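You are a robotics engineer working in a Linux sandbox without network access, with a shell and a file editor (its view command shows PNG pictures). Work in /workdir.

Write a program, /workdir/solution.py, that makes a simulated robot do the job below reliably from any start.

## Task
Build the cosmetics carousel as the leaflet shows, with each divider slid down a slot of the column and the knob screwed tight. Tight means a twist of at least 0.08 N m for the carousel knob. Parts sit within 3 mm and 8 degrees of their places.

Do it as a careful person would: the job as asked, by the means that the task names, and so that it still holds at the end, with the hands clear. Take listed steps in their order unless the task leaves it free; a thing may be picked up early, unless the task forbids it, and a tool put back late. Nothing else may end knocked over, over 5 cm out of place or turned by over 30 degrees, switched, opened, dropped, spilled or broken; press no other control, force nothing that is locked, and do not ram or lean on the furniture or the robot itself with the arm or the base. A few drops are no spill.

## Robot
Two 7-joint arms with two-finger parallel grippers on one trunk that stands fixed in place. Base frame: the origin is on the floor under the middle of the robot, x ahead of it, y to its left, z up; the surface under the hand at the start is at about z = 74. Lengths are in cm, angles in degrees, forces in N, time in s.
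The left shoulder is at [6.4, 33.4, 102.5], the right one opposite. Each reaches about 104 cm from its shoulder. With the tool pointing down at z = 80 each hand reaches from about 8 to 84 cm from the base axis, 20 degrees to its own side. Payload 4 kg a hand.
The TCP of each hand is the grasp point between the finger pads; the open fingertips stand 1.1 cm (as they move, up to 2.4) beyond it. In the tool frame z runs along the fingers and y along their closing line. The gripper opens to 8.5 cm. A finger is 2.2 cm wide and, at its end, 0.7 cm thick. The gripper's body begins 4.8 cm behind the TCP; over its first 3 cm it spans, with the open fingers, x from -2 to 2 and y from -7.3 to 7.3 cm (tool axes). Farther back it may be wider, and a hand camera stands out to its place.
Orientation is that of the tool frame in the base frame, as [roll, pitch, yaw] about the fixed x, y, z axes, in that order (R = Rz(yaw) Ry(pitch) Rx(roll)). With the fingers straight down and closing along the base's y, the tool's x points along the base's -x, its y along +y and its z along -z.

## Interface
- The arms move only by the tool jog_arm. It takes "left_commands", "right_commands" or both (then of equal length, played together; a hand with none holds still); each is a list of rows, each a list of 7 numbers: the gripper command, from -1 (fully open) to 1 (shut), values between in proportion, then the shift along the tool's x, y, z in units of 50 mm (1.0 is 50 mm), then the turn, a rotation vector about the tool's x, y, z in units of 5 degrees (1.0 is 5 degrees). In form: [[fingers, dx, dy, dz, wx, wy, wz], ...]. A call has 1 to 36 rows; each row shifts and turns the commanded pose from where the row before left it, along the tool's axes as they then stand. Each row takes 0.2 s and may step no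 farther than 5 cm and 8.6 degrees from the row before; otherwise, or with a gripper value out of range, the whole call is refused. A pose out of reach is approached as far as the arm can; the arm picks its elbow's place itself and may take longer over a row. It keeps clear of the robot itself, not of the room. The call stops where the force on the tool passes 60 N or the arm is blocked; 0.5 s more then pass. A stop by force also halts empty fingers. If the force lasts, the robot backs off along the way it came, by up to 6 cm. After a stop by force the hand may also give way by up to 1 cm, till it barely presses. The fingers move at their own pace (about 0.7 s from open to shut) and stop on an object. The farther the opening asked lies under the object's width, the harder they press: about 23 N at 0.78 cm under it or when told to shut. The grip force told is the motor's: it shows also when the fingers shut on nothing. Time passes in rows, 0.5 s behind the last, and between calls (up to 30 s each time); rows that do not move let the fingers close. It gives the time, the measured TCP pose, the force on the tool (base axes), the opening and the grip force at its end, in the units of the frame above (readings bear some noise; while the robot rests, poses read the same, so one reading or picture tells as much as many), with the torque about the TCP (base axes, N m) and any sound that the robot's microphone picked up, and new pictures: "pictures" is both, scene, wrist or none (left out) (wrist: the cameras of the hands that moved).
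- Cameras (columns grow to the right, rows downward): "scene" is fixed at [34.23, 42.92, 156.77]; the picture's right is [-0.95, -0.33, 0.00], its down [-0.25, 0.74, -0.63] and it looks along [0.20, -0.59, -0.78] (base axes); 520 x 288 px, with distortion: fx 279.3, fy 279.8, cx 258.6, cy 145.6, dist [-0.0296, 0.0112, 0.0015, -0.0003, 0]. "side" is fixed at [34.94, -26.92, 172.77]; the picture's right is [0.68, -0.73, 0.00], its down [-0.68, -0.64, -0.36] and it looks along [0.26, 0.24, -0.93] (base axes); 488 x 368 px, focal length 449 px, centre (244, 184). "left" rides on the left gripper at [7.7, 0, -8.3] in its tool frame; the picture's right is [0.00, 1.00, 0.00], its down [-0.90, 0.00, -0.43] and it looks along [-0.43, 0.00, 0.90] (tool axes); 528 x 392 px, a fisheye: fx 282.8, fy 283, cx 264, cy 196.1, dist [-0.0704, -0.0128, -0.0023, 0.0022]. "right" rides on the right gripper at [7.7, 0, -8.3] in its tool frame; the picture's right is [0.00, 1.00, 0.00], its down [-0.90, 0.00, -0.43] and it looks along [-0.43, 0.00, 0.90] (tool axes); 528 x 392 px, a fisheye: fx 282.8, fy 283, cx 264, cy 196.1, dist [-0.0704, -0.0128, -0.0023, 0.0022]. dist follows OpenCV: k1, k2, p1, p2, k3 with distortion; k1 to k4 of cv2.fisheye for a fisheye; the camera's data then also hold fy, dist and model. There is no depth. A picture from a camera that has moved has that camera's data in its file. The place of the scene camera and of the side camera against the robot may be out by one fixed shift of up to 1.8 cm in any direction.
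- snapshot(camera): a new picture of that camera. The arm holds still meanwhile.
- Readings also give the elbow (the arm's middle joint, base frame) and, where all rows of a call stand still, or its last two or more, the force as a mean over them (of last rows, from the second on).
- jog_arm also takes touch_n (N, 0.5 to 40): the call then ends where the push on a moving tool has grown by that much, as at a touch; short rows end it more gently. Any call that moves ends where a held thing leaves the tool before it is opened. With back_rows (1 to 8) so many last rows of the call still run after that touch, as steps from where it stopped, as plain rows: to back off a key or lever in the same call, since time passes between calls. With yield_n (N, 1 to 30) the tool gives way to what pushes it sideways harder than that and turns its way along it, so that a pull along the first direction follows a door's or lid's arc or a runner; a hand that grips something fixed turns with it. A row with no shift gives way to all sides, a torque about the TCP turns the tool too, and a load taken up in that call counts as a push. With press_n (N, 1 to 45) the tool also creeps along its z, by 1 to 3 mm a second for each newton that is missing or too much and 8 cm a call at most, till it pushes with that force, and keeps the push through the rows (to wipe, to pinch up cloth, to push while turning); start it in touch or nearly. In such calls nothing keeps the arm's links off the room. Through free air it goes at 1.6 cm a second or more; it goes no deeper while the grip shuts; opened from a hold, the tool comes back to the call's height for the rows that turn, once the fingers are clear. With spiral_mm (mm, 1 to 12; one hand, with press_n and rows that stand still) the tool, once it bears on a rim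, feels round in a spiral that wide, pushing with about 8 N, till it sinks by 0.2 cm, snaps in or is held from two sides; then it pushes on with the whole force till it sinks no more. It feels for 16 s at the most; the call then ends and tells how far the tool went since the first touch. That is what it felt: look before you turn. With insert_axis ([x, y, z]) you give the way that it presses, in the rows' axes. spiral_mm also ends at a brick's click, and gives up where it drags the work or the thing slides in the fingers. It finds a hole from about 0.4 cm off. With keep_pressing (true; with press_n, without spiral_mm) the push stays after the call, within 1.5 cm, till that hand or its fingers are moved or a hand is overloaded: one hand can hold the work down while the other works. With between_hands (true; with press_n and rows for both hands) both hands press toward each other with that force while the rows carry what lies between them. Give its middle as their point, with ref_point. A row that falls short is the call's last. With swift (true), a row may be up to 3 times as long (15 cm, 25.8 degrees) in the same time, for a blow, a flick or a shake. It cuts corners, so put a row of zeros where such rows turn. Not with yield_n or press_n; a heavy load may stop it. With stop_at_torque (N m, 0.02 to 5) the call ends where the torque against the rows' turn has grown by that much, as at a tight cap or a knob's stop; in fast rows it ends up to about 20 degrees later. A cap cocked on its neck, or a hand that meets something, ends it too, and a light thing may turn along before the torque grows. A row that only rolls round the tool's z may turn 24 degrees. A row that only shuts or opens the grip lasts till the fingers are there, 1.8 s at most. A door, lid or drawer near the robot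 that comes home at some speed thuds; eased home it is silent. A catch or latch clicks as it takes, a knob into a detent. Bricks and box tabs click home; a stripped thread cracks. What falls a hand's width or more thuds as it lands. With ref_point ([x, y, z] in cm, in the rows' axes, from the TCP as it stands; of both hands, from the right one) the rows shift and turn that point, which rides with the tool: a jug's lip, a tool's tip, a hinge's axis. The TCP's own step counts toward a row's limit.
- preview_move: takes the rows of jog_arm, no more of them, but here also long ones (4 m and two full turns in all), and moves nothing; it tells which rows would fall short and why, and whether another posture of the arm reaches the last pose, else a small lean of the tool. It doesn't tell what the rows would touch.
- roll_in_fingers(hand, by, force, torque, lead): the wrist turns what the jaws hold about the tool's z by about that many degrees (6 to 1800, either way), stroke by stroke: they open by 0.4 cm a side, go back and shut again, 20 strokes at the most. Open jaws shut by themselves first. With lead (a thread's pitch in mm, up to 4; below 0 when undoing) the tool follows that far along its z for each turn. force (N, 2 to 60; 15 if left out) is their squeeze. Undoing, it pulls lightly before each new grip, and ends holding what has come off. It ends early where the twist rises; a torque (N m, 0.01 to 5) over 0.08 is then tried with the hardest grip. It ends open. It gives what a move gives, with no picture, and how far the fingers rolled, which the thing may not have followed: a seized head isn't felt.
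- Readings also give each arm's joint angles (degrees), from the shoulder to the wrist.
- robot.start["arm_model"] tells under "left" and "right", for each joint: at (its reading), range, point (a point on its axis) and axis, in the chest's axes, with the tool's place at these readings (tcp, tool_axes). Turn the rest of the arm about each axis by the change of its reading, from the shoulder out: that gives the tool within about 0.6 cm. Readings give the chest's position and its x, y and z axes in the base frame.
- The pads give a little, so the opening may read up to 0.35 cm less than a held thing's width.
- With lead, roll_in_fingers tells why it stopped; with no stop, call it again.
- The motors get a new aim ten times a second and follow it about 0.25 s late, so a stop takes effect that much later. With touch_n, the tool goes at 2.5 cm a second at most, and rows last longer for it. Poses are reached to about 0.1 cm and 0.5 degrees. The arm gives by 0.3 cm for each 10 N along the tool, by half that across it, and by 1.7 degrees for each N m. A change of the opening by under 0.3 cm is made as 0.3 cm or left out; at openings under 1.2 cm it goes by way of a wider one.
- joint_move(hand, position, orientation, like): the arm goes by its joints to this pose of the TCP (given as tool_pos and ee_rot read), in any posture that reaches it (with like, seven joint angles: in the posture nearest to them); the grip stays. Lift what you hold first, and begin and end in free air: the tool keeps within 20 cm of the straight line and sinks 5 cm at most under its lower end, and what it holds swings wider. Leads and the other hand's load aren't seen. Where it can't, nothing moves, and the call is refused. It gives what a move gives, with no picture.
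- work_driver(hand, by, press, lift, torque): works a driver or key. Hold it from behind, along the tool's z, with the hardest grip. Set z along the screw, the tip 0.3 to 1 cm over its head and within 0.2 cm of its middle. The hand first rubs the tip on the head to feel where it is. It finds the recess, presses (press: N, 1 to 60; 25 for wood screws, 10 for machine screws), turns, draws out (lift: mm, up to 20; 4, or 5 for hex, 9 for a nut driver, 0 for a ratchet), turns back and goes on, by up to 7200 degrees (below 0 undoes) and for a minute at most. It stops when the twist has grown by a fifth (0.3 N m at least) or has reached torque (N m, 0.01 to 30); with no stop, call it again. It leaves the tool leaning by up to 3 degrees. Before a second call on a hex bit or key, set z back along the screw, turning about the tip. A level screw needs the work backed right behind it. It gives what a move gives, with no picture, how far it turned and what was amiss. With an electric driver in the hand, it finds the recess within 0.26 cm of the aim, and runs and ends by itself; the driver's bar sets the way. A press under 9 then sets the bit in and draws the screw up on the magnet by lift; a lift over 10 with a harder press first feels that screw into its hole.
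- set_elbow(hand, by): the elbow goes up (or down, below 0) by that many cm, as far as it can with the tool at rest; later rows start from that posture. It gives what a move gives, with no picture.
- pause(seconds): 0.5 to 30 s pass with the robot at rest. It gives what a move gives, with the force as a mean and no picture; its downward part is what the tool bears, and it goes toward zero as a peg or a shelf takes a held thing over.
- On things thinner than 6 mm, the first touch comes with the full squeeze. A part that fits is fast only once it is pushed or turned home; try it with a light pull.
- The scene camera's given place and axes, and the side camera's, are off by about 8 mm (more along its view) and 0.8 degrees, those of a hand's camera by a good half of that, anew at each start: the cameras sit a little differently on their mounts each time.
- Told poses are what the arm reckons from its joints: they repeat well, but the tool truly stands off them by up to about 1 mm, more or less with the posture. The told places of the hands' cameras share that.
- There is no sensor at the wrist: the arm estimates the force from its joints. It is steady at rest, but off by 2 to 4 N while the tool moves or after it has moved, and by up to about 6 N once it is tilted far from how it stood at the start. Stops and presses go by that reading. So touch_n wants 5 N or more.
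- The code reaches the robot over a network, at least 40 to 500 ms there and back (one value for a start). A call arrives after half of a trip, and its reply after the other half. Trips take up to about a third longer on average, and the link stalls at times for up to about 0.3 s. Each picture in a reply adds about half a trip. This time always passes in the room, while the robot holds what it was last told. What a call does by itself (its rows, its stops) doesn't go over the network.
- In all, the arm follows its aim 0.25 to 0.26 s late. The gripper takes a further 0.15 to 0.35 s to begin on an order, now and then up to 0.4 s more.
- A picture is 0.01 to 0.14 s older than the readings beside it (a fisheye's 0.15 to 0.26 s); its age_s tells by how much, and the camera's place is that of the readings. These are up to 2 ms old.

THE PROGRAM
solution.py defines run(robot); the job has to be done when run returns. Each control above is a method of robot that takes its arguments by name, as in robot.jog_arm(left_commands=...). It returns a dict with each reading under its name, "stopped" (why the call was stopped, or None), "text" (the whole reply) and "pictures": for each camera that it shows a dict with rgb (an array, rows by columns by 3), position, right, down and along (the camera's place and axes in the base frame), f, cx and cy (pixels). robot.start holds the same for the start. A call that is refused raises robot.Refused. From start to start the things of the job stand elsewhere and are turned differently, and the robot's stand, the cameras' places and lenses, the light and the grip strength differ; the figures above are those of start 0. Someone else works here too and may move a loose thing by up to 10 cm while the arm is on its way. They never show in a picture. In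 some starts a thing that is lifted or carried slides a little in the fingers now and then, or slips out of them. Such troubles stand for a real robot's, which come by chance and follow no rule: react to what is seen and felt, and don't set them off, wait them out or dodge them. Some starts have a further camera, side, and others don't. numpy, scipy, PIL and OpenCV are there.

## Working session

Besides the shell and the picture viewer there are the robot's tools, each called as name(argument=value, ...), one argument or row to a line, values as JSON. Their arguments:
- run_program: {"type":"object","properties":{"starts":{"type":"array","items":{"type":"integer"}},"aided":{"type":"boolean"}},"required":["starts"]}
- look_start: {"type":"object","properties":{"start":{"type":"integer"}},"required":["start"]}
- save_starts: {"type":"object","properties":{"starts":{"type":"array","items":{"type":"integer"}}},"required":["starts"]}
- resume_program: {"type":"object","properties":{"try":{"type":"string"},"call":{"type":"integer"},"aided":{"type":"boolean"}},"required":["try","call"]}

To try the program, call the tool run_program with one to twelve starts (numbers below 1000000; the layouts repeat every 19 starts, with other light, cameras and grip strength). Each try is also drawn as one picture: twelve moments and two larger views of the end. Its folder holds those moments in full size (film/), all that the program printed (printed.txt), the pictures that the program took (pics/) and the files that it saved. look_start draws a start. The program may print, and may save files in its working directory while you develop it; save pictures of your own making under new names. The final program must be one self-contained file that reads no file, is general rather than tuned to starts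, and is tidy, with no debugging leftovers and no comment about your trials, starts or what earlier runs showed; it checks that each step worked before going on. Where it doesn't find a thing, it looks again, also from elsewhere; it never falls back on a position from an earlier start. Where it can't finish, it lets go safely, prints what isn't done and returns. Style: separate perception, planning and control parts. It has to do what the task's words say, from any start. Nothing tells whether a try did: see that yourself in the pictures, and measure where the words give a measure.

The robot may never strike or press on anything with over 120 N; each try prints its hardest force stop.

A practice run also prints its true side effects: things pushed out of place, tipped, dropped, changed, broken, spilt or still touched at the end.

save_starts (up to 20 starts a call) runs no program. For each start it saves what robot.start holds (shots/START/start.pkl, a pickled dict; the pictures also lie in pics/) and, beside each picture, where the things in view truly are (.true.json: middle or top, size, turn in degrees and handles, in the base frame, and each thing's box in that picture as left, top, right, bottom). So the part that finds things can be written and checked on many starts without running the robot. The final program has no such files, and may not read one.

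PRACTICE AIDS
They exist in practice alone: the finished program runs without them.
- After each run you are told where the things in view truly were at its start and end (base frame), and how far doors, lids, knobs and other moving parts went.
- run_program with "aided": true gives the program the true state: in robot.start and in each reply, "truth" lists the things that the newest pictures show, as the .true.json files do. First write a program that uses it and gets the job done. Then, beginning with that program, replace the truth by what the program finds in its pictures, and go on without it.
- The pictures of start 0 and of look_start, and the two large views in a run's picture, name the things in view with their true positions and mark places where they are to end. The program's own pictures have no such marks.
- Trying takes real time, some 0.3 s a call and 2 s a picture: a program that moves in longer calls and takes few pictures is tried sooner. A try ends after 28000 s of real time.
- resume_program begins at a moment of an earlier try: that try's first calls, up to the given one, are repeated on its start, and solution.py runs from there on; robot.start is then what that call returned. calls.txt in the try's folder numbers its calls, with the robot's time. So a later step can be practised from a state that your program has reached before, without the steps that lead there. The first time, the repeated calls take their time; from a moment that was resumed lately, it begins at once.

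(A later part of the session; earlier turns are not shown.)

View /workdir/v/a.png

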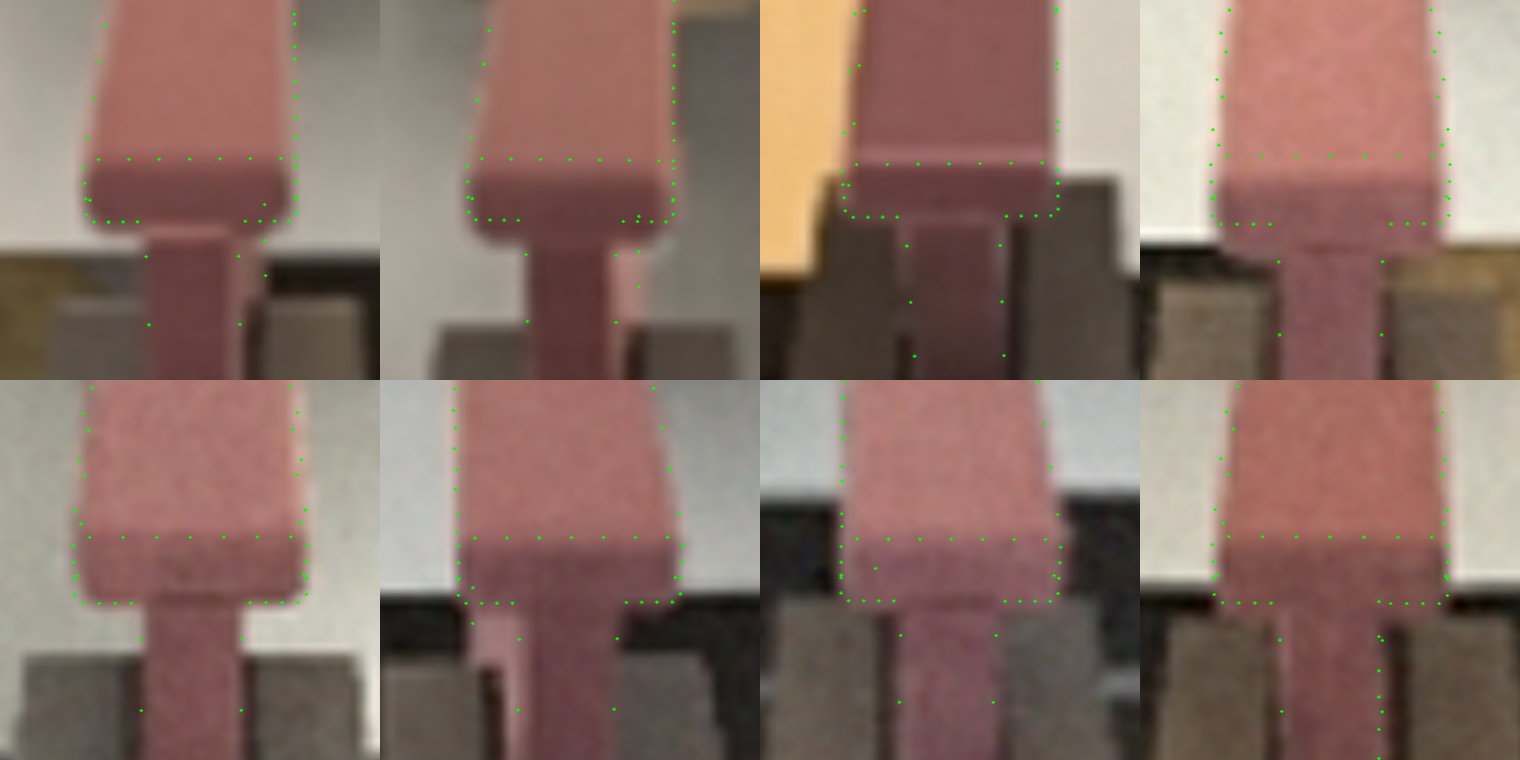

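```bash
cd /workdir; ls; wc -l src/*.py; ls dev; cat src/00_head.py src/10_shapes.py src/12_models.py
```

```text
cache
dev
pics
runs
shots
solution.py
src
start0
tools_truth.py
v
  136 src/00_head.py
  123 src/10_shapes.py
  113 src/12_models.py
  287 src/20_view.py
   43 src/22_camera.py
  174 src/24_search.py
  189 src/26_scene.py
   56 src/30_reach.py
  278 src/32_plan.py
  146 src/40_control.py
  291 src/50_job.py
 1836 total
a1.py
ba.py
base.py
base2.py
c1.py
cal1.py
cal_0.0.pkl
cal_0.5.pkl
crop.py
e1.py
e2.py
e3.py
ed.py
f1.py
f2.py
f3.py
fingers.pkl
fingers0.01.pkl
fingers0.6.pkl
ih.py
lib.py
m2.py
mk.sh
mont.py
ov1.py
ov2.py
ov3.py
p1.py
p2.sh
p3.sh
plan_view.py
r1.py
rec.py
rl.py
sv.py
t1.py
t10.py
t11.py
t12.py
t13.py
t14.py
t2.py
t3.py
t4.py
t5.py
t6.py
t7.py
t8.py
t9.py
v.sh
w.sh
x1.py
"""Builds the cosmetics carousel: foot, bearing, large dish, column, four dividers, small dish,
washer and knob, in the leaflet's order.

Lengths are in cm, angles in degrees, poses are 4 x 4 matrices in the base frame. The file has
these parts: geometry, models, perception, planning, control, and the job itself.
"""
import collections
import contextlib
import copy
import functools
import itertools

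import cv2
import numpy as np
from scipy import ndimage
from scipy.spatial.transform import Rotation

# ==================================================================================================
# Geometry
# ==================================================================================================

X, Y, UP = np.eye(3)
TOOL_DOWN = np.diag([1.0, -1.0, -1.0])


def pose(position=(0, 0, 0), rotation=None):
    matrix = np.eye(4)
    matrix[:3, 3] = position
    if rotation is not None:
        matrix[:3, :3] = rotation
    return matrix


def inverse(matrix):
    return pose(-matrix[:3, :3].T @ matrix[:3, 3], matrix[:3, :3].T)


def apply(matrix, points):
    """Moves points by a pose; a stack of poses gives a stack of point sets."""
    if matrix.ndim == 2:
        return points @ matrix[:3, :3].T + matrix[:3, 3]
    return points @ matrix[:, :3, :3].transpose(0, 2, 1) + matrix[:, None, :3, 3]


def shifted(matrix, shift):
    result = matrix.copy()
    result[..., :3, 3] += shift
    return result


def raised(matrix, height):
    return shifted(matrix, height * UP)


def at_height(matrix, z):
    return raised(matrix, z - matrix[2, 3])


def turn(vector):
    """The rotation matrix of a rotation vector in degrees."""
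    return cv2.Rodrigues(np.radians(np.asarray(vector, float)))[0]


def turn_vector(rotation):
    return Rotation.from_matrix(rotation).as_rotvec(degrees=True)


def spin(angle):
    return turn(angle * UP)


def unit(vector):
    return vector / np.maximum(np.linalg.norm(vector, axis=-1, keepdims=True), 1e-9)


def wrap(angle, period=360.0):
    return (angle + period / 2) % period - period / 2


def bearing_of(vector):
    """The compass direction of a vector's level part."""
    return np.degrees(np.arctan2(vector[..., 1], vector[..., 0]))


def heading(angle):
    return spin(angle)[:, 0]


def angle_between(a, b):
    return float(np.degrees(np.arccos(np.clip(unit(a) @ unit(b), -1, 1))))


def turn_onto(a, b):
    """The shortest rotation that takes direction a to direction b."""
    axis = np.cross(a, b)
    if np.linalg.norm(axis) < 1e-9:
        axis = np.cross(a, [0.6, 0.8, 0.0]) + np.cross(a, UP)
    return turn(unit(axis) * angle_between(a, b))


def facing(azimuth, lean=0.0, roll=0.0):
    """Tool orientation: fingers down, the camera's side toward the azimuth. A lean above zero
    swings the fingers that way and so lifts the camera."""
    return spin(azimuth) @ turn([0, -lean, 0]) @ turn([roll, 0, 0]) @ TOOL_DOWN


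def facing_angles(rotation):
    return Rotation.from_matrix(rotation @ TOOL_DOWN).as_euler("ZYX", degrees=True) * [1, -1, 1]


def level_gap(a, b):
    """The level distance between two poses."""
    return float(np.linalg.norm(a[:2, 3] - b[:2, 3]))


def grid(*axes):
    return np.stack(np.meshgrid(*axes, indexing="ij"), -1).reshape(-1, len(axes))


def spread(half, step):
    count = int(round(half / step))
    return np.arange(-count, count + 1) * step


def thinned(points, count):
    """At most so many of the rows, evenly spread."""
    return points[np.random.default_rng(0).permutation(len(points))[:count]]


def along_line(a, b, spacing):
    """Points spread between a and b, clear of both ends."""
    a, b = np.asarray(a, float), np.asarray(b, float)
    count = max(1, int(round(np.linalg.norm(b - a) / spacing)))
    return a + (b - a) * ((np.arange(count) + 0.5) / count)[:, None]


# ==================================================================================================
# Models of the parts and of the hand
# ==================================================================================================


class Shape:
    """A solid that is made from flat outlines (the first is its rim, the others are holes)."""

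    def __init__(self, outlines, colour, spacing, cell):
        self.outlines = [np.array(outline, float) for outline in outlines]
        self.colour, self.spacing, self.cell = colour, spacing, cell
        self.low = self.outlines[0].min(0) - 2.0
        size = np.ceil((self.outlines[0].max(0) + 2.0 - self.low) / cell).astype(int) + 1
        mask = np.zeros(size[::-1], np.uint8)
        for index, outline in enumerate(self.outlines):
            corners = np.round((outline - self.low) / cell * 16).astype(np.int32)
            cv2.fillPoly(mask, [corners], int(index == 0), shift=4)
        outside, inside = (cv2.distanceTransform(m, cv2.DIST_L2, 5) for m in (1 - mask, mask))
        self.field = (outside - np.maximum(inside - 1, 0)) * cell

    def flat_distance(self, a, b):
        a, b = (a - self.low[0]) / self.cell, (b - self.low[1]) / self.cell
        rows, columns = self.field.shape
        i, j = np.clip(a, 0, columns - 1), np.clip(b, 0, rows - 1)
        beyond = np.hypot(a - i, b - j) * self.cell
        return self.field[(j + 0.5).astype(np.intp), (i + 0.5).astype(np.intp)] + beyond

    def sides(self):
        for outline in self.outlines:
            yield from zip(outline, np.roll(outline, -1, 0))


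class Turned(Shape):
    """An outline of (radius, z), listed counter-clockwise, that is turned about z."""

    round = True

    def __init__(self, outline, colour, spacing, rings=None):
        super().__init__([[(r if r > 0 else -1, z) for r, z in outline]], colour, spacing, 0.025)
        self.outlines = [np.array(outline, float)]
        self.half = np.abs(self.outlines[0]).max(0)[[0, 0, 1]]
        self.radius = float(np.linalg.norm(self.outlines[0], axis=1).max())
        circles = [self.circle(r, z, spacing) for r, z in rings or outline if r > 0]
        self.points = np.vstack(circles)
        self.tangents = unit(np.cross(UP, self.points))
        self.skin = np.vstack([self.circle(r, z, 1.5 * spacing) for a, b in self.sides()
                               for r, z in along_line(a, b, 1.5 * spacing) if r > 0])

    @staticmethod
    def circle(radius, z, spacing):
        angles = np.linspace(0, 2 * np.pi, max(16, int(2 * np.pi * radius / spacing)), False)
        return np.c_[radius * np.cos(angles), radius * np.sin(angles), np.full(len(angles), z)]

    def distance(self, points):
        return self.flat_distance(np.hypot(points[..., 0], points[..., 1]), points[..., 2])

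    def edges(self, eye):
        """Points and directions of the rims, and of the outline as it is seen from the eye."""
        points, tangents = [self.points], [self.tangents]
        for (r0, z0), (r1, z1) in self.sides():
            if z1 - z0 < 0.15 or max(r0, r1) == 0:
                continue
            cosine = (r0 + (r1 - r0) / (z1 - z0) * (eye[2] - z0)) / (np.hypot(*eye[:2]) + 1e-9)
            for sign in (-1, 1) if abs(cosine) < 1 else ():
                angle = np.arctan2(eye[1], eye[0]) + sign * np.arccos(cosine)
                ends = [np.array([r * np.cos(angle), r * np.sin(angle), z])
                        for r, z in ((r0, z0), (r1, z1))]
                points.append(along_line(*ends, min(self.spacing, 0.25)))
                tangents.append(np.tile(unit(ends[1] - ends[0]), (len(points[-1]), 1)))
        return np.vstack(points), np.vstack(tangents)


class Drawn(Shape):
    """Outlines in x and y that are drawn out along z. Short edges get denser points than long ones."""

    round = False

    def __init__(self, outlines, height, colour, spacing, cell=0.025):
        super().__init__(outlines, colour, spacing, cell)
        self.half = np.r_[np.abs(self.outlines[0]).max(0), height / 2]
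        self.radius = float(np.linalg.norm(self.half))
        top = height / 2
        lines = np.array([((*a, z), (*b, z)) for a, b in self.sides() for z in (-top, top)]
                         + [((*a, -top), (*a, top)) for a in self.outlines[0]])
        lengths = np.linalg.norm(lines[:, 1] - lines[:, 0], axis=1)
        runs = [along_line(*line, step) for line, step in zip(lines, spacing * np.sqrt(lengths / lengths.max()))]
        self.points = np.vstack(runs)
        self.tangents = np.repeat(unit(lines[:, 1] - lines[:, 0]), [len(run) for run in runs], axis=0)
        cells = grid(*(along_line([-h], [h], 1.5 * spacing)[:, 0] for h in self.half))
        ends = cells[(cells[:, 2] == cells[0, 2]) & (self.distance(cells) < 0), :2]
        walls = np.vstack([along_line(a, b, 1.5 * spacing) for a, b in self.sides()])
        self.skin = np.array([(*p, z) for p in walls for z in np.unique(cells[:, 2])]
                             + [(*p, z) for p in ends for z in (-top, top)])

    def distance(self, points):
        flat = self.flat_distance(points[..., 0], points[..., 1])
        return np.maximum(flat, np.abs(points[..., 2]) - self.half[2])

    def edges(self, eye):
        return self.points, self.tangents


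class Plate(Drawn):
    """A drawn shape whose two corners at the low end of x are rounded."""

    def __init__(self, outline, height, corner, colour, spacing):
        self.corner = corner
        super().__init__([outline], height, colour, spacing)
        outward = self.outward(self.points)
        cut = outward[:, 0] * outward[:, 2] != 0
        self.points[cut] += corner * unit(outward[cut]) - outward[cut]
        bent = cut & (self.tangents[:, 1] == 0)
        self.tangents[bent] = np.cross(Y, unit(outward[bent]))

    def outward(self, points):
        """The way to points from the plate's core, which ends at the middles of its corners."""
        x, _, z = self.half - self.corner
        return points - np.clip(points, (-x, -np.inf, -z), (np.inf, np.inf, z))

    def distance(self, points):
        return np.maximum(super().distance(points), np.linalg.norm(self.outward(points), axis=-1) - self.corner)


def dish(radius, height):
    low, high, floor, inner = -height / 2, height / 2, 0.4 - height / 2, radius - 0.33
    return Turned([(BORE, low), (radius, low), (radius, high - 0.04), (inner, high - 0.17), (inner, floor),
                   (BORE, floor)], "cream", 0.5)


def ring(radius, levels, colour, spacing):
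    return Turned([(BORE, levels[0]), *((radius, z) for z in levels), (BORE, levels[-1])], colour, spacing)


def rectangle(length, width):
    return np.array([(-1, -1), (1, -1), (1, 1), (-1, 1)]) * (length / 2, width / 2)


def slotted_outline():
    slot = [(1.8, -1.8), (1.8, -0.28), (1.45, -0.28), (1.45, -0.55), (0.9, -0.55), (0.9, 0.55),
            (1.45, 0.55), (1.45, 0.28), (1.8, 0.28)]
    return [spin(angle)[:2, :2] @ corner for angle in (0, 90, 180, 270) for corner in slot]


BORE = 0.45
FOOT = Turned([(0, -7), (7, -7), (7, -5.7), (6.7, -5.4), (0.4, -5.4), (0.4, 6.8), (0.3, 7),
               (0, 7)], "dark", 0.5)
BEARING = ring(2.62, (-0.45, -0.13, 0.17, 0.45), "steel", 0.25)
LARGE_DISH = dish(8.52, 2.2)
COLUMN = Drawn([slotted_outline(), Turned.circle(BORE, 0, 0.2)[:, :2]], 9.0, "cream", 0.4)
DIVIDER = Plate([(-3.4, -0.2), (3.1, -0.2), (3.1, -0.45), (3.4, -0.45), (3.4, 0.45), (3.1, 0.45),
                 (3.1, 0.2), (-3.4, 0.2)], 8.9, 0.52, "pink", 0.4)
SMALL_DISH = dish(5.22, 1.5)
WASHER = ring(1.39, (-0.2, 0.2), "dark", 0.2)
KNOB = Turned([(BORE, -1.5), (0.9, -1.5), (0.9, -0.1), (1.4, 0.22), (1.4, 1.2), (1.1, 1.5),
               (0, 1.5), (0, 0), (BORE, 0)], "gold", 0.15)
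ROD_TIP = Turned([(0, -1.5), (0.4, -1.5), (0.4, 1.32), (0.3, 1.5), (0, 1.5)], "steel", 0.1,
                 rings=[(0.4, 0.22), (0.4, 1.32), (0.3, 1.5)])
BOARD = Drawn([rectangle(27, 78)], 0.9, "wood", 0.9, 0.1)
HOLDER = Drawn([rectangle(5.4, 2.4), rectangle(5.2, 0.6)], 1.9, "wood", 1.0)
LEAFLET = Drawn([[(-9.65, -13.25), (9.65, -13.25), (0, 13.25)]], 41.5, "paper", 1.2, 0.1)
DIVIDERS = [f"divider {number}" for number in (1, 2, 3, 4)]
# The parts in the leaflet's order, each with the height of its middle over the table once it is built in.
PARTS = {"foot": (FOOT, 7.0), "bearing": (BEARING, 2.05), "large dish": (LARGE_DISH, 3.6),
         "column": (COLUMN, 7.4), **dict.fromkeys(DIVIDERS, (DIVIDER, 7.35)),
         "small dish": (SMALL_DISH, 12.65), "washer": (WASHER, 12.5), "knob": (KNOB, 14.2)}
GUIDES = ("foot", "large dish", "column", "small dish")
SLOT_RADIUS = 4.4
SPINS = np.array([pose(rotation=spin(angle)) for angle in range(0, 360, 15)])

OPEN = 8.5
PADS = 1.2 * UP
TOOL_LENGTH = 31.0
# Straight stretches of one open finger's outline, as pairs of ends in the tool frame.
FINGER_OUTLINE = np.array([
    (1.042, -4.942, 0.768, 1.018, -4.393, 0.791), (0.704, -4.263, 1.040, -0.904, -4.264, 0.992),
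    (-1.061, -4.263, 0.853, -1.076, -4.262, -2.137), (0.728, -5.553, -1.906, 0.704, -5.563, 0.149),
    (0.775, -6.628, -3.453, 0.749, -6.097, -3.237), (1.223, -7.058, -6.261, 1.219, -7.306, -4.375),
    (1.698, -3.130, -4.749, 1.724, -2.271, -5.757), (1.747, -3.354, -6.272, 1.722, -3.903, -5.632),
    (1.069, -1.130, -4.932, 1.039, -0.643, -4.940), (1.057, -0.408, -5.034, 1.045, -0.017, -5.126),
    (-1.024, -6.109, -4.077, -1.142, -6.019, -5.302), (1.236, -7.106, -3.642, 1.238, -6.685, -3.526),
]).reshape(-1, 2, 3)


def finger_tip(width):
    """How far the finger tips stand beyond the TCP at an opening."""
    return float(np.sqrt(5.706 ** 2 - (width / 2 - 0.5) ** 2) - 3.25)


def block(x, y, z):
    """A box, as a pose and half sizes, from its ranges along the three axes."""
    ranges = np.array([x, y, z], float)
    return pose(ranges.mean(1)), np.abs(ranges[:, 1] - ranges[:, 0]) / 2


def link(a, b, half_x):
    """The box of a finger link between two pivots in the tool's y and z."""
    way = b - a
    frame = pose([0, *(a + b) / 2], turn([bearing_of(way), 0, 0]))
    return frame, np.array([half_x, np.linalg.norm(way) / 2 + 0.45, 0.58])


def gripper_boxes(width):
    """The boxes of the fingers and the palm at an opening; pads and finger backs come first."""
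    tip, gap = finger_tip(width), width / 2
    swing = 0.58 - np.arcsin((gap - 0.55) / 5.76)
    ends, links = [], []
    for side in (np.array([1, 1]), np.array([-1, 1])):
        knuckle, heel = side * (gap + 0.77, tip - 4.45), side * (gap + 2.57, tip - 5.1)
        crank = side * (3.06 + 3.17 * np.cos(swing), 3.17 * np.sin(swing) - 8.36)
        ends += [block((-1.1, 1.1), side[0] * np.array([gap, gap + 0.72]), (tip - 3.75, tip)),
                 block((-0.8, 0.8), side[0] * np.array([gap + 0.7, gap + 1.35]), (tip - 4.4, tip - 0.75))]
        links += [link(side * (1.32, -7.76), knuckle, 1.8), link(knuckle, heel, 0.9),
                  link(crank, heel, 1.35), link(side * (3.06, -8.36), crank, 1.35)]
    return ends + links + [block((-2, 2), (-2.5, 2.5), (-7.8, -4.8))]


def box_skin(box, spacing):
    frame, half = box
    cells = grid(*(np.linspace(-h, h, int(np.ceil(2 * h / spacing)) + 1) for h in half))
    return apply(frame, cells[np.any(np.abs(cells) > half - 1e-6, axis=1)])


@functools.lru_cache(maxsize=None)
def hand_skin(width):
    """Points all over the hand, its camera and the wrist, and the room that each is to keep."""
    boxes = gripper_boxes(width)
    boxes += [block((-3.2, 3.2), (-3.8, 3.8), (-10, -7.8)), block((-5.5, -3), (-1.7, 1.7), (-12, -8)),
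              block((6.2, 10), (-1.7, 1.7), (-11.6, -7.8)), block((3, 7), (-1.2, 1.2), (-12, -10)),
              block((4, 8.3), (-4.7, 4.7), (-21, -13.5))]
    fingers = np.vstack([box_skin(box, 0.6) for box in boxes[:4]])
    body = np.vstack([box_skin(box, 1.3) for box in boxes[4:]]
                     + [Turned.circle(3.9, z, 1.2) for z in (-10, -11.3, -12.6)]
                     + [Turned.circle(5.0, z, 2.0) for z in np.arange(-36.0, -13.0, 2.0)])
    return np.vstack([fingers, body]), np.r_[np.full(len(fingers), 0.1), 0.3 - 0.04 * body[:, 2]]
```

```bash
cd /workdir; cat src/20_view.py src/22_camera.py
```

```text
# ==================================================================================================
# Perception: pictures, and fitting models to their edges
# ==================================================================================================


IMAGE_CIRCLE = 272
EDGE_SCALE = 6.0
CHANCE = 0.22
TABLE_GUESS = 74.0
# The usual ranges of redness, yellowness and lightness of each surface.
COLOURS = {
    "table": ((-0.03, 0.03), (-0.06, 0.06), (-0.9, 0.4)),
    "paper": ((0.01, 0.04), (0.035, 0.1), (-0.4, 0.3)),
    "steel": ((0.035, 0.1), (-0.01, 0.1), (-0.8, 0.0)),
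    "dark": ((0.0, 0.08), (-0.05, 0.12), (-3.0, -0.5)),
    "cream": ((-0.03, 0.03), (0.14, 0.33), (-1.2, 0.6)),
    "wood": ((0.045, 0.1), (0.33, 0.55), (-1.4, 0.1)),
    "gold": ((-0.4, 0.04), (0.62, 2.0), (-1.8, 0.3)),
    "pink": ((0.25, 0.7), (-0.1, 0.25), (-2.0, 0.1)),
    "blue": ((-1.2, -0.15), (-0.8, -0.12), (-2.0, 0.1)),
}
COLOUR_NOISE = (0.02, 0.035, 0.15)


def lookup(image, pixels):
    """Bilinear samples of an image at pixel places of any shape; zero outside of it."""
    flat = pixels.reshape(-1, 2).astype(np.float32)
    width = 1024 if len(flat) > 1024 else max(len(flat), 1)
    padded = np.zeros((max(1, -(-len(flat) // width)) * width, 2), np.float32)
    padded[:len(flat)] = flat
    values = cv2.remap(image, padded.reshape(-1, width, 2), None, cv2.INTER_LINEAR)
    return values.reshape(len(padded), -1)[:len(flat)].reshape(pixels.shape[:-1] + image.shape[2:])


def told_pose(picture):
    axes = np.column_stack([picture[name] for name in ("right", "down", "along")])
    left, _, right = np.linalg.svd(axes)
    return pose(picture["position"], left @ right)


class View:
    """A picture of a hand camera, with its lens, its mount, the tool's pose and the opening."""

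    def __init__(self, picture, mount, tool, width, grey=None):
        self.rgb = np.asarray(picture["rgb"], np.uint8)
        self.camera, self.tool, self.grey = tool @ mount, tool, grey
        self.boxes, self.held, self.margin = gripper_boxes(width), None, 0.12
        self.focus = np.array([picture["f"], picture.get("fy", picture["f"])], float)
        self.centre = np.array([picture["cx"], picture["cy"]], float)
        self.size = np.array(self.rgb.shape[1::-1])
        self.dist = np.asarray(picture["dist"], float)
        self.cache = {}

    @property
    def eye(self):
        return self.camera[:3, 3]

    def in_tool_frame(self):
        """This view with the tool at the origin, for looking at what lies between the fingers."""
        other = copy.copy(self)
        other.camera, other.tool, other.margin = inverse(self.tool) @ self.camera, np.eye(4), -0.06
        return other

    def holding(self, held):
        """This view with a thing, given in the tool's frame, counted as part of the hand."""
        other = copy.copy(self)
        other.held, other.cache = held, {key: value for key, value in self.cache.items() if key != "clear"}
        return other

    def project(self, points):
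        """Pixel places of points, through the fisheye lens."""
        local = (points - self.eye) @ self.camera[:3, :3]
        radius = np.hypot(local[..., 0], local[..., 1]) + 1e-9
        angle = np.minimum(np.arctan2(radius, local[..., 2]), 1.4)
        k, s = self.dist, angle * angle
        scale = angle * (1 + s * (k[0] + s * (k[1] + s * (k[2] + s * k[3])))) / radius
        return local[..., :2] * scale[..., None] * self.focus + self.centre

    def in_frame(self, pixels, border=4):
        inside = np.all((pixels >= border) & (pixels <= self.size - 1 - border), -1)
        return inside & (np.linalg.norm(pixels - self.centre, axis=-1) < IMAGE_CIRCLE - border)

    def scale(self, point):
        """Pixels to the centimetre at a point."""
        return self.focus[0] / np.linalg.norm(point - self.eye)

    def clear(self):
        """A map that is 1 where the picture shows the room and not the hand or the lens's rim."""
        if "clear" not in self.cache:
            mask = self.in_frame(np.indices(self.size).T).astype(np.uint8).copy()
            solids = [box_skin((frame, half + 0.12), 1.5) for frame, half in self.boxes]
            for points in solids + ([self.held.skin()] if self.held else []):
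                corners = self.project(apply(self.tool, points))
                cv2.fillConvexPoly(mask, cv2.convexHull(corners.astype(np.int32)), 0)
            self.cache["clear"] = mask.astype(np.float32)
        return self.cache["clear"]

    def likeness(self, colour):
        """A map from 0 to 1 of how well each pixel has a colour. Glare may be any light colour."""
        if colour not in self.cache:
            smooth = cv2.GaussianBlur(self.rgb.astype(np.float32), (0, 0), 0.9)
            red, green, blue = np.log((smooth + 4) / self.grey.astype(np.float32)).transpose(2, 0, 1)
            hues = (red - green + 0.45 * (blue - green), green - blue, green)
            off = sum(np.square((hue - np.clip(hue, *limits)) / noise)
                      for hue, limits, noise in zip(hues, COLOURS[colour], COLOUR_NOISE))
            glare = 0.6 * (smooth[..., 1] > 244) * (COLOURS[colour][2][1] > 0.2)
            self.cache[colour] = np.maximum(1 / np.square(np.square(1 + off / 3)), glare).astype(np.float32)
        return self.cache[colour]

    def behind_hand(self, points, extra=0.0):
        """Which of the points are hidden by the hand that carries the camera."""
        to_tool, margin = inverse(self.tool), self.margin + extra
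        eye = apply(to_tool, self.eye)
        rays = apply(to_tool, points) - eye
        hidden = self.held.hides(rays + eye, eye, -margin) if self.held else np.zeros(len(points), bool)
        for frame, half in self.boxes:
            start = (eye - frame[:3, 3]) @ frame[:3, :3]
            way = rays @ frame[:3, :3] + 1e-9
            a, b = (-half - margin - start) / way, (half + margin - start) / way
            enter, leave = np.minimum(a, b).max(1), np.maximum(a, b).min(1)
            hidden |= (enter < leave) & (enter < 1) & (leave > 0)
        return hidden

    def tones(self):
        """The picture, smoothed a little, on a scale that evens out light and shade."""
        if "tones" not in self.cache:
            smooth = cv2.GaussianBlur(self.rgb.astype(np.float32), (0, 0), 0.7)
            self.cache["tones"] = np.sqrt(smooth + 8) * 16
        return self.cache["tones"]

    def grain(self, blur):
        """Two maps, the cosine and sine of twice the edge direction, weighted by edge strength."""
        if blur not in self.cache:
            if blur:
                self.cache[blur] = cv2.GaussianBlur(self.grain(0), (0, 0), blur) * np.hypot(1, blur * 0.7)
            else:
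                gx, gy = (cv2.Scharr(self.tones(), -1, *d, scale=1 / 32) for d in ((1, 0), (0, 1)))
                xx, yy, xy = ((a * b).sum(2) for a, b in ((gx, gx), (gy, gy), (gx, gy)))
                self.cache[0] = np.dstack([xx - yy, 2 * xy]) / (xx + yy + EDGE_SCALE ** 2)[..., None]
        return self.cache[blur]

    def edge_marks(self, points, tangents):
        """Pixel places and unit normals of edge points."""
        pixels = self.project(points)
        way = unit(self.project(points + 0.02 * tangents) - pixels)
        return pixels, np.stack([-way[..., 1], way[..., 0]], -1)

    def evidence(self, points, tangents, blur=0):
        """From -1 to 1 for each edge point: does the picture have an edge there, running so?"""
        pixels, normals = self.edge_marks(points, tangents)
        grain = lookup(self.grain(blur), pixels)
        x, y = normals[..., 0], normals[..., 1]
        return grain[..., 0] * (x * x - y * y) + grain[..., 1] * 2 * x * y

    def find_edges(self, pixels, normals, reach, rising=False):
        """The three strongest edges across each mark: their offsets along the normal and their
        strengths. With rising, only steps from dark to bright count."""
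        steps = np.arange(-reach - 1.5, reach + 1.6, 0.5)
        sideways = np.stack([normals[:, 1], -normals[:, 0]], -1)[:, None]
        line = pixels[:, None] + steps[:, None] * normals[:, None]
        profile = sum(lookup(self.tones(), line + k * sideways) for k in (-1, 0, 1)) / 3
        slope = profile[:, 2:] - profile[:, :-2]
        strength = np.maximum(slope.sum(2), 0) / 3 ** 0.5 if rising else np.linalg.norm(slope, axis=2)
        strength = ndimage.gaussian_filter1d(strength, 0.8, axis=1, mode="nearest")
        before, middle, after = strength[:, :-2], strength[:, 1:-1], strength[:, 2:]
        peaks = np.where((middle > before) & (middle >= after), middle, 0)
        fine = 0.25 * (before - after) / np.minimum(before - 2 * middle + after, -1e-6)
        best = np.argsort(-peaks, axis=1)[:, :3]
        offsets = np.take_along_axis(steps[2:-2] + np.clip(fine, -0.5, 0.5), best, 1)
        return offsets, np.take_along_axis(peaks, best, 1)


class Thing:
    """A shape at a pose."""

    def __init__(self, name, shape, place):
        self.name, self.shape, self.pose = name, shape, place

    @property
    def position(self):
        return self.pose[:3, 3]

    @property
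    def axis(self):
        return self.pose[:3, 2]

    def moved(self, place):
        return Thing(self.name, self.shape, place)

    def distance(self, points):
        return self.shape.distance((points - self.position) @ self.pose[:3, :3])

    def skin(self):
        return apply(self.pose, self.shape.skin)

    def hides(self, points, eye, depth=0.03):
        """Which of the points lie behind this thing, seen from the eye."""
        rays = unit(eye - points)
        towards = self.position - points
        middle = (towards * rays).sum(1)
        half = np.sqrt(np.maximum((self.shape.radius - min(depth, 0)) ** 2 - (towards ** 2).sum(1) + middle ** 2, 0))
        first = np.maximum(middle - half, 0.06)
        last = np.minimum(middle + half, np.linalg.norm(eye - points, axis=1))
        near = np.flatnonzero((half > 0) & (last > first))
        steps = np.linspace(0, 1, int(np.clip(self.shape.radius * 8, 20, 64))) ** 1.5
        lengths = first[near, None] + (last - first)[near, None] * steps
        hidden = np.zeros(len(points), bool)
        probes = points[near, None] + lengths[..., None] * rays[near, None]
        hidden[near] = self.distance(probes).min(1) < -depth
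        return hidden

    def in_sight(self, view, points, others):
        """Indices of those of this thing's points that the view shows."""
        seen = np.flatnonzero(view.in_frame(view.project(points)) & ~view.behind_hand(points))
        for thing in (self, *others):
            seen = seen[~thing.hides(points[seen], view.eye, 0.03 if thing is self else 0.0)]
        return seen

    def visible_edges(self, view, others=(), most=None):
        """Edge points and directions, in this thing's frame, that the view shows."""
        points, tangents = self.shape.edges(apply(inverse(self.pose), view.eye))
        some = thinned(np.arange(len(points)), most)
        seen = some[self.in_sight(view, apply(self.pose, points[some]), others)]
        return points[seen], tangents[seen]


def nudged(place, step):
    """A pose moved by step: a shift, then a rotation vector about the pose's own origin."""
    return pose(place[:3, 3] + step[:3], turn(step[3:]) @ place[:3, :3])


class Marks:
    """Model edge points, and the picture edges that were found across them."""

    def __init__(self, view, place, points, tangents, reach, rising=False):
        self.view, self.points = view, points
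        self.pixels, self.normals = view.edge_marks(apply(place, points), tangents @ place[:3, :3].T)
        self.offsets, strengths = view.find_edges(self.pixels, self.normals, reach, rising)
        self.trust = strengths ** 2 / (strengths ** 2 + EDGE_SCALE ** 2)
        self.trust[strengths < 0.3 * EDGE_SCALE] = 0

    def across(self, place):
        moved = self.view.project(apply(place, self.points)) - self.pixels
        return (moved * self.normals).sum(-1)

    def slopes(self, place):
        """How the marks move across their edges with each part of a nudge."""
        steps = np.stack([nudged(place, step) for step in np.eye(6) * 0.01])
        return ((self.across(steps) - self.across(place)) / 0.01).T

    def misses(self, place, width):
        """For each mark the way to its likeliest edge, in pixels, and a weight from 0 to 1."""
        gaps = self.offsets - self.across(place)[:, None]
        weights = self.trust / (1 + (gaps / width) ** 2) ** 2
        best = weights.argmax(1)[:, None]
        return np.take_along_axis(gaps, best, 1)[:, 0], np.take_along_axis(weights, best, 1)[:, 0]


def settle(marks, place, prior, doubt, widths):
    """Robust Gauss-Newton steps that pull a pose onto its marks. It stays near the prior pose as
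    doubt says: the spread of each part of a nudge."""
    slopes = np.vstack([mark.slopes(place) for mark in marks])
    stiffness = 1 / np.square(np.asarray(doubt, float))
    for width in widths:
        gaps, weights = np.hstack([mark.misses(place, width) for mark in marks])
        drift = np.r_[place[:3, 3] - prior[:3, 3], turn_vector(place[:3, :3] @ prior[:3, :3].T)]
        weighted = slopes.T * weights
        step = np.linalg.solve(weighted @ slopes + np.diag(stiffness), weighted @ gaps - stiffness * drift)
        place = nudged(place, step)
    return place


def fit(thing, views, doubt, others=(), reach=4, prior=None):
    """Refines a thing's pose on the edges of the views. Returns the moved thing and its support:
    how much of its edges the pictures bear out beyond chance, about 0.5 for a clear sight."""
    prior = thing.pose if prior is None else prior
    for span, widths in ((reach, (reach, reach * 0.7, reach * 0.5, 1.5)), (2.5, (1.5, 1.0, 0.8, 0.8))):
        edges = [(view, *thing.visible_edges(view, others)) for view in views]
        marks = [Marks(view, thing.pose, p, t, span) for view, p, t in edges if len(p) >= 8]
        if not marks:
            return thing, 0.0
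        thing = thing.moved(settle(marks, thing.pose, prior, doubt, widths))
    weights = np.hstack([mark.misses(thing.pose, 1.5)[1] for mark in marks])
    usual = 0.25 * len(thing.shape.points) * len(marks)
    return thing, float(2 * np.sum(weights - CHANCE) / (len(weights) + usual))


class Camera:
    """A hand camera. Where it truly sits on the hand is found from the open fingers' outline, and
    its colour cast from the bare table. A shot is a picture with the tool's pose."""

    def __init__(self, picture, tool):
        self.told_mount = inverse(tool) @ told_pose(picture)
        self.mount, self.grey, self.first_shot = self.told_mount, None, (picture, tool)

    def view(self, picture, tool, width=OPEN):
        return View(picture, self.mount, tool, width, self.grey)

    def foresee(self, tool, width):
        """A stand-in for the view from a tool pose; only its geometry is of use."""
        return self.view(self.first_shot[0], tool, width)

    def find_mount(self, shots):
        views = [View(picture, self.told_mount, np.eye(4), OPEN) for picture, _ in shots]
        eye = pose(views[0].eye)
        ends = np.concatenate([FINGER_OUTLINE[:, ::-1], FINGER_OUTLINE * [1, -1, 1]])
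        points = np.linspace(ends[:, 0], ends[:, 1], 8).reshape(-1, 3) - eye[:3, 3]
        tangents = np.tile(unit(ends[:, 1] - ends[:, 0]), (8, 1))
        shifts = grid(spread(1.2, 0.15), spread(1.2, 0.15), spread(1.2, 0.3)) + eye[:3, 3]
        pixels, normals = views[0].edge_marks(points[48:144] + shifts[:, None], tangents[48:144])
        steps = sum(np.tanh((lookup(view.tones(), pixels + 3 * normals)
                             - lookup(view.tones(), pixels - 3 * normals)).mean(2) / 30) for view in views)
        place = pose(shifts[steps.mean(1).argmax()])
        for reach, widths in ((8, (8, 6, 4)), (6, (4, 3, 3)), (4, (3, 2, 1.5)), (2.5, (1.0, 0.7, 0.5, 0.5))):
            marks = [Marks(view, place, points, tangents, reach, rising=True) for view in views]
            place = settle(marks, place, eye, [0.7] * 6, widths)
        self.mount = eye @ inverse(place) @ self.told_mount

    def find_grey(self, shots):
        """The commonest nearly colourless tone on the near part of the table."""
        points, samples = grid(np.arange(28.0, 50), np.arange(-50.0, 50), [TABLE_GUESS]), []
        for view in (self.view(*shot) for shot in shots):
            pixels = view.project(points)
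            samples.append(lookup(view.rgb, pixels[lookup(view.clear(), pixels) > 0.99]))
        samples = np.vstack(samples).astype(float) + 4
        tints = np.log(samples[:, [0, 2]] / samples[:, [1]])
        usable = (np.abs(tints).max(1) < 0.25) & (samples.min(1) > 70) & (samples.max(1) < 250)
        self.grey = np.median(samples[usable], 0) if usable.any() else np.full(3, 190.0)
```

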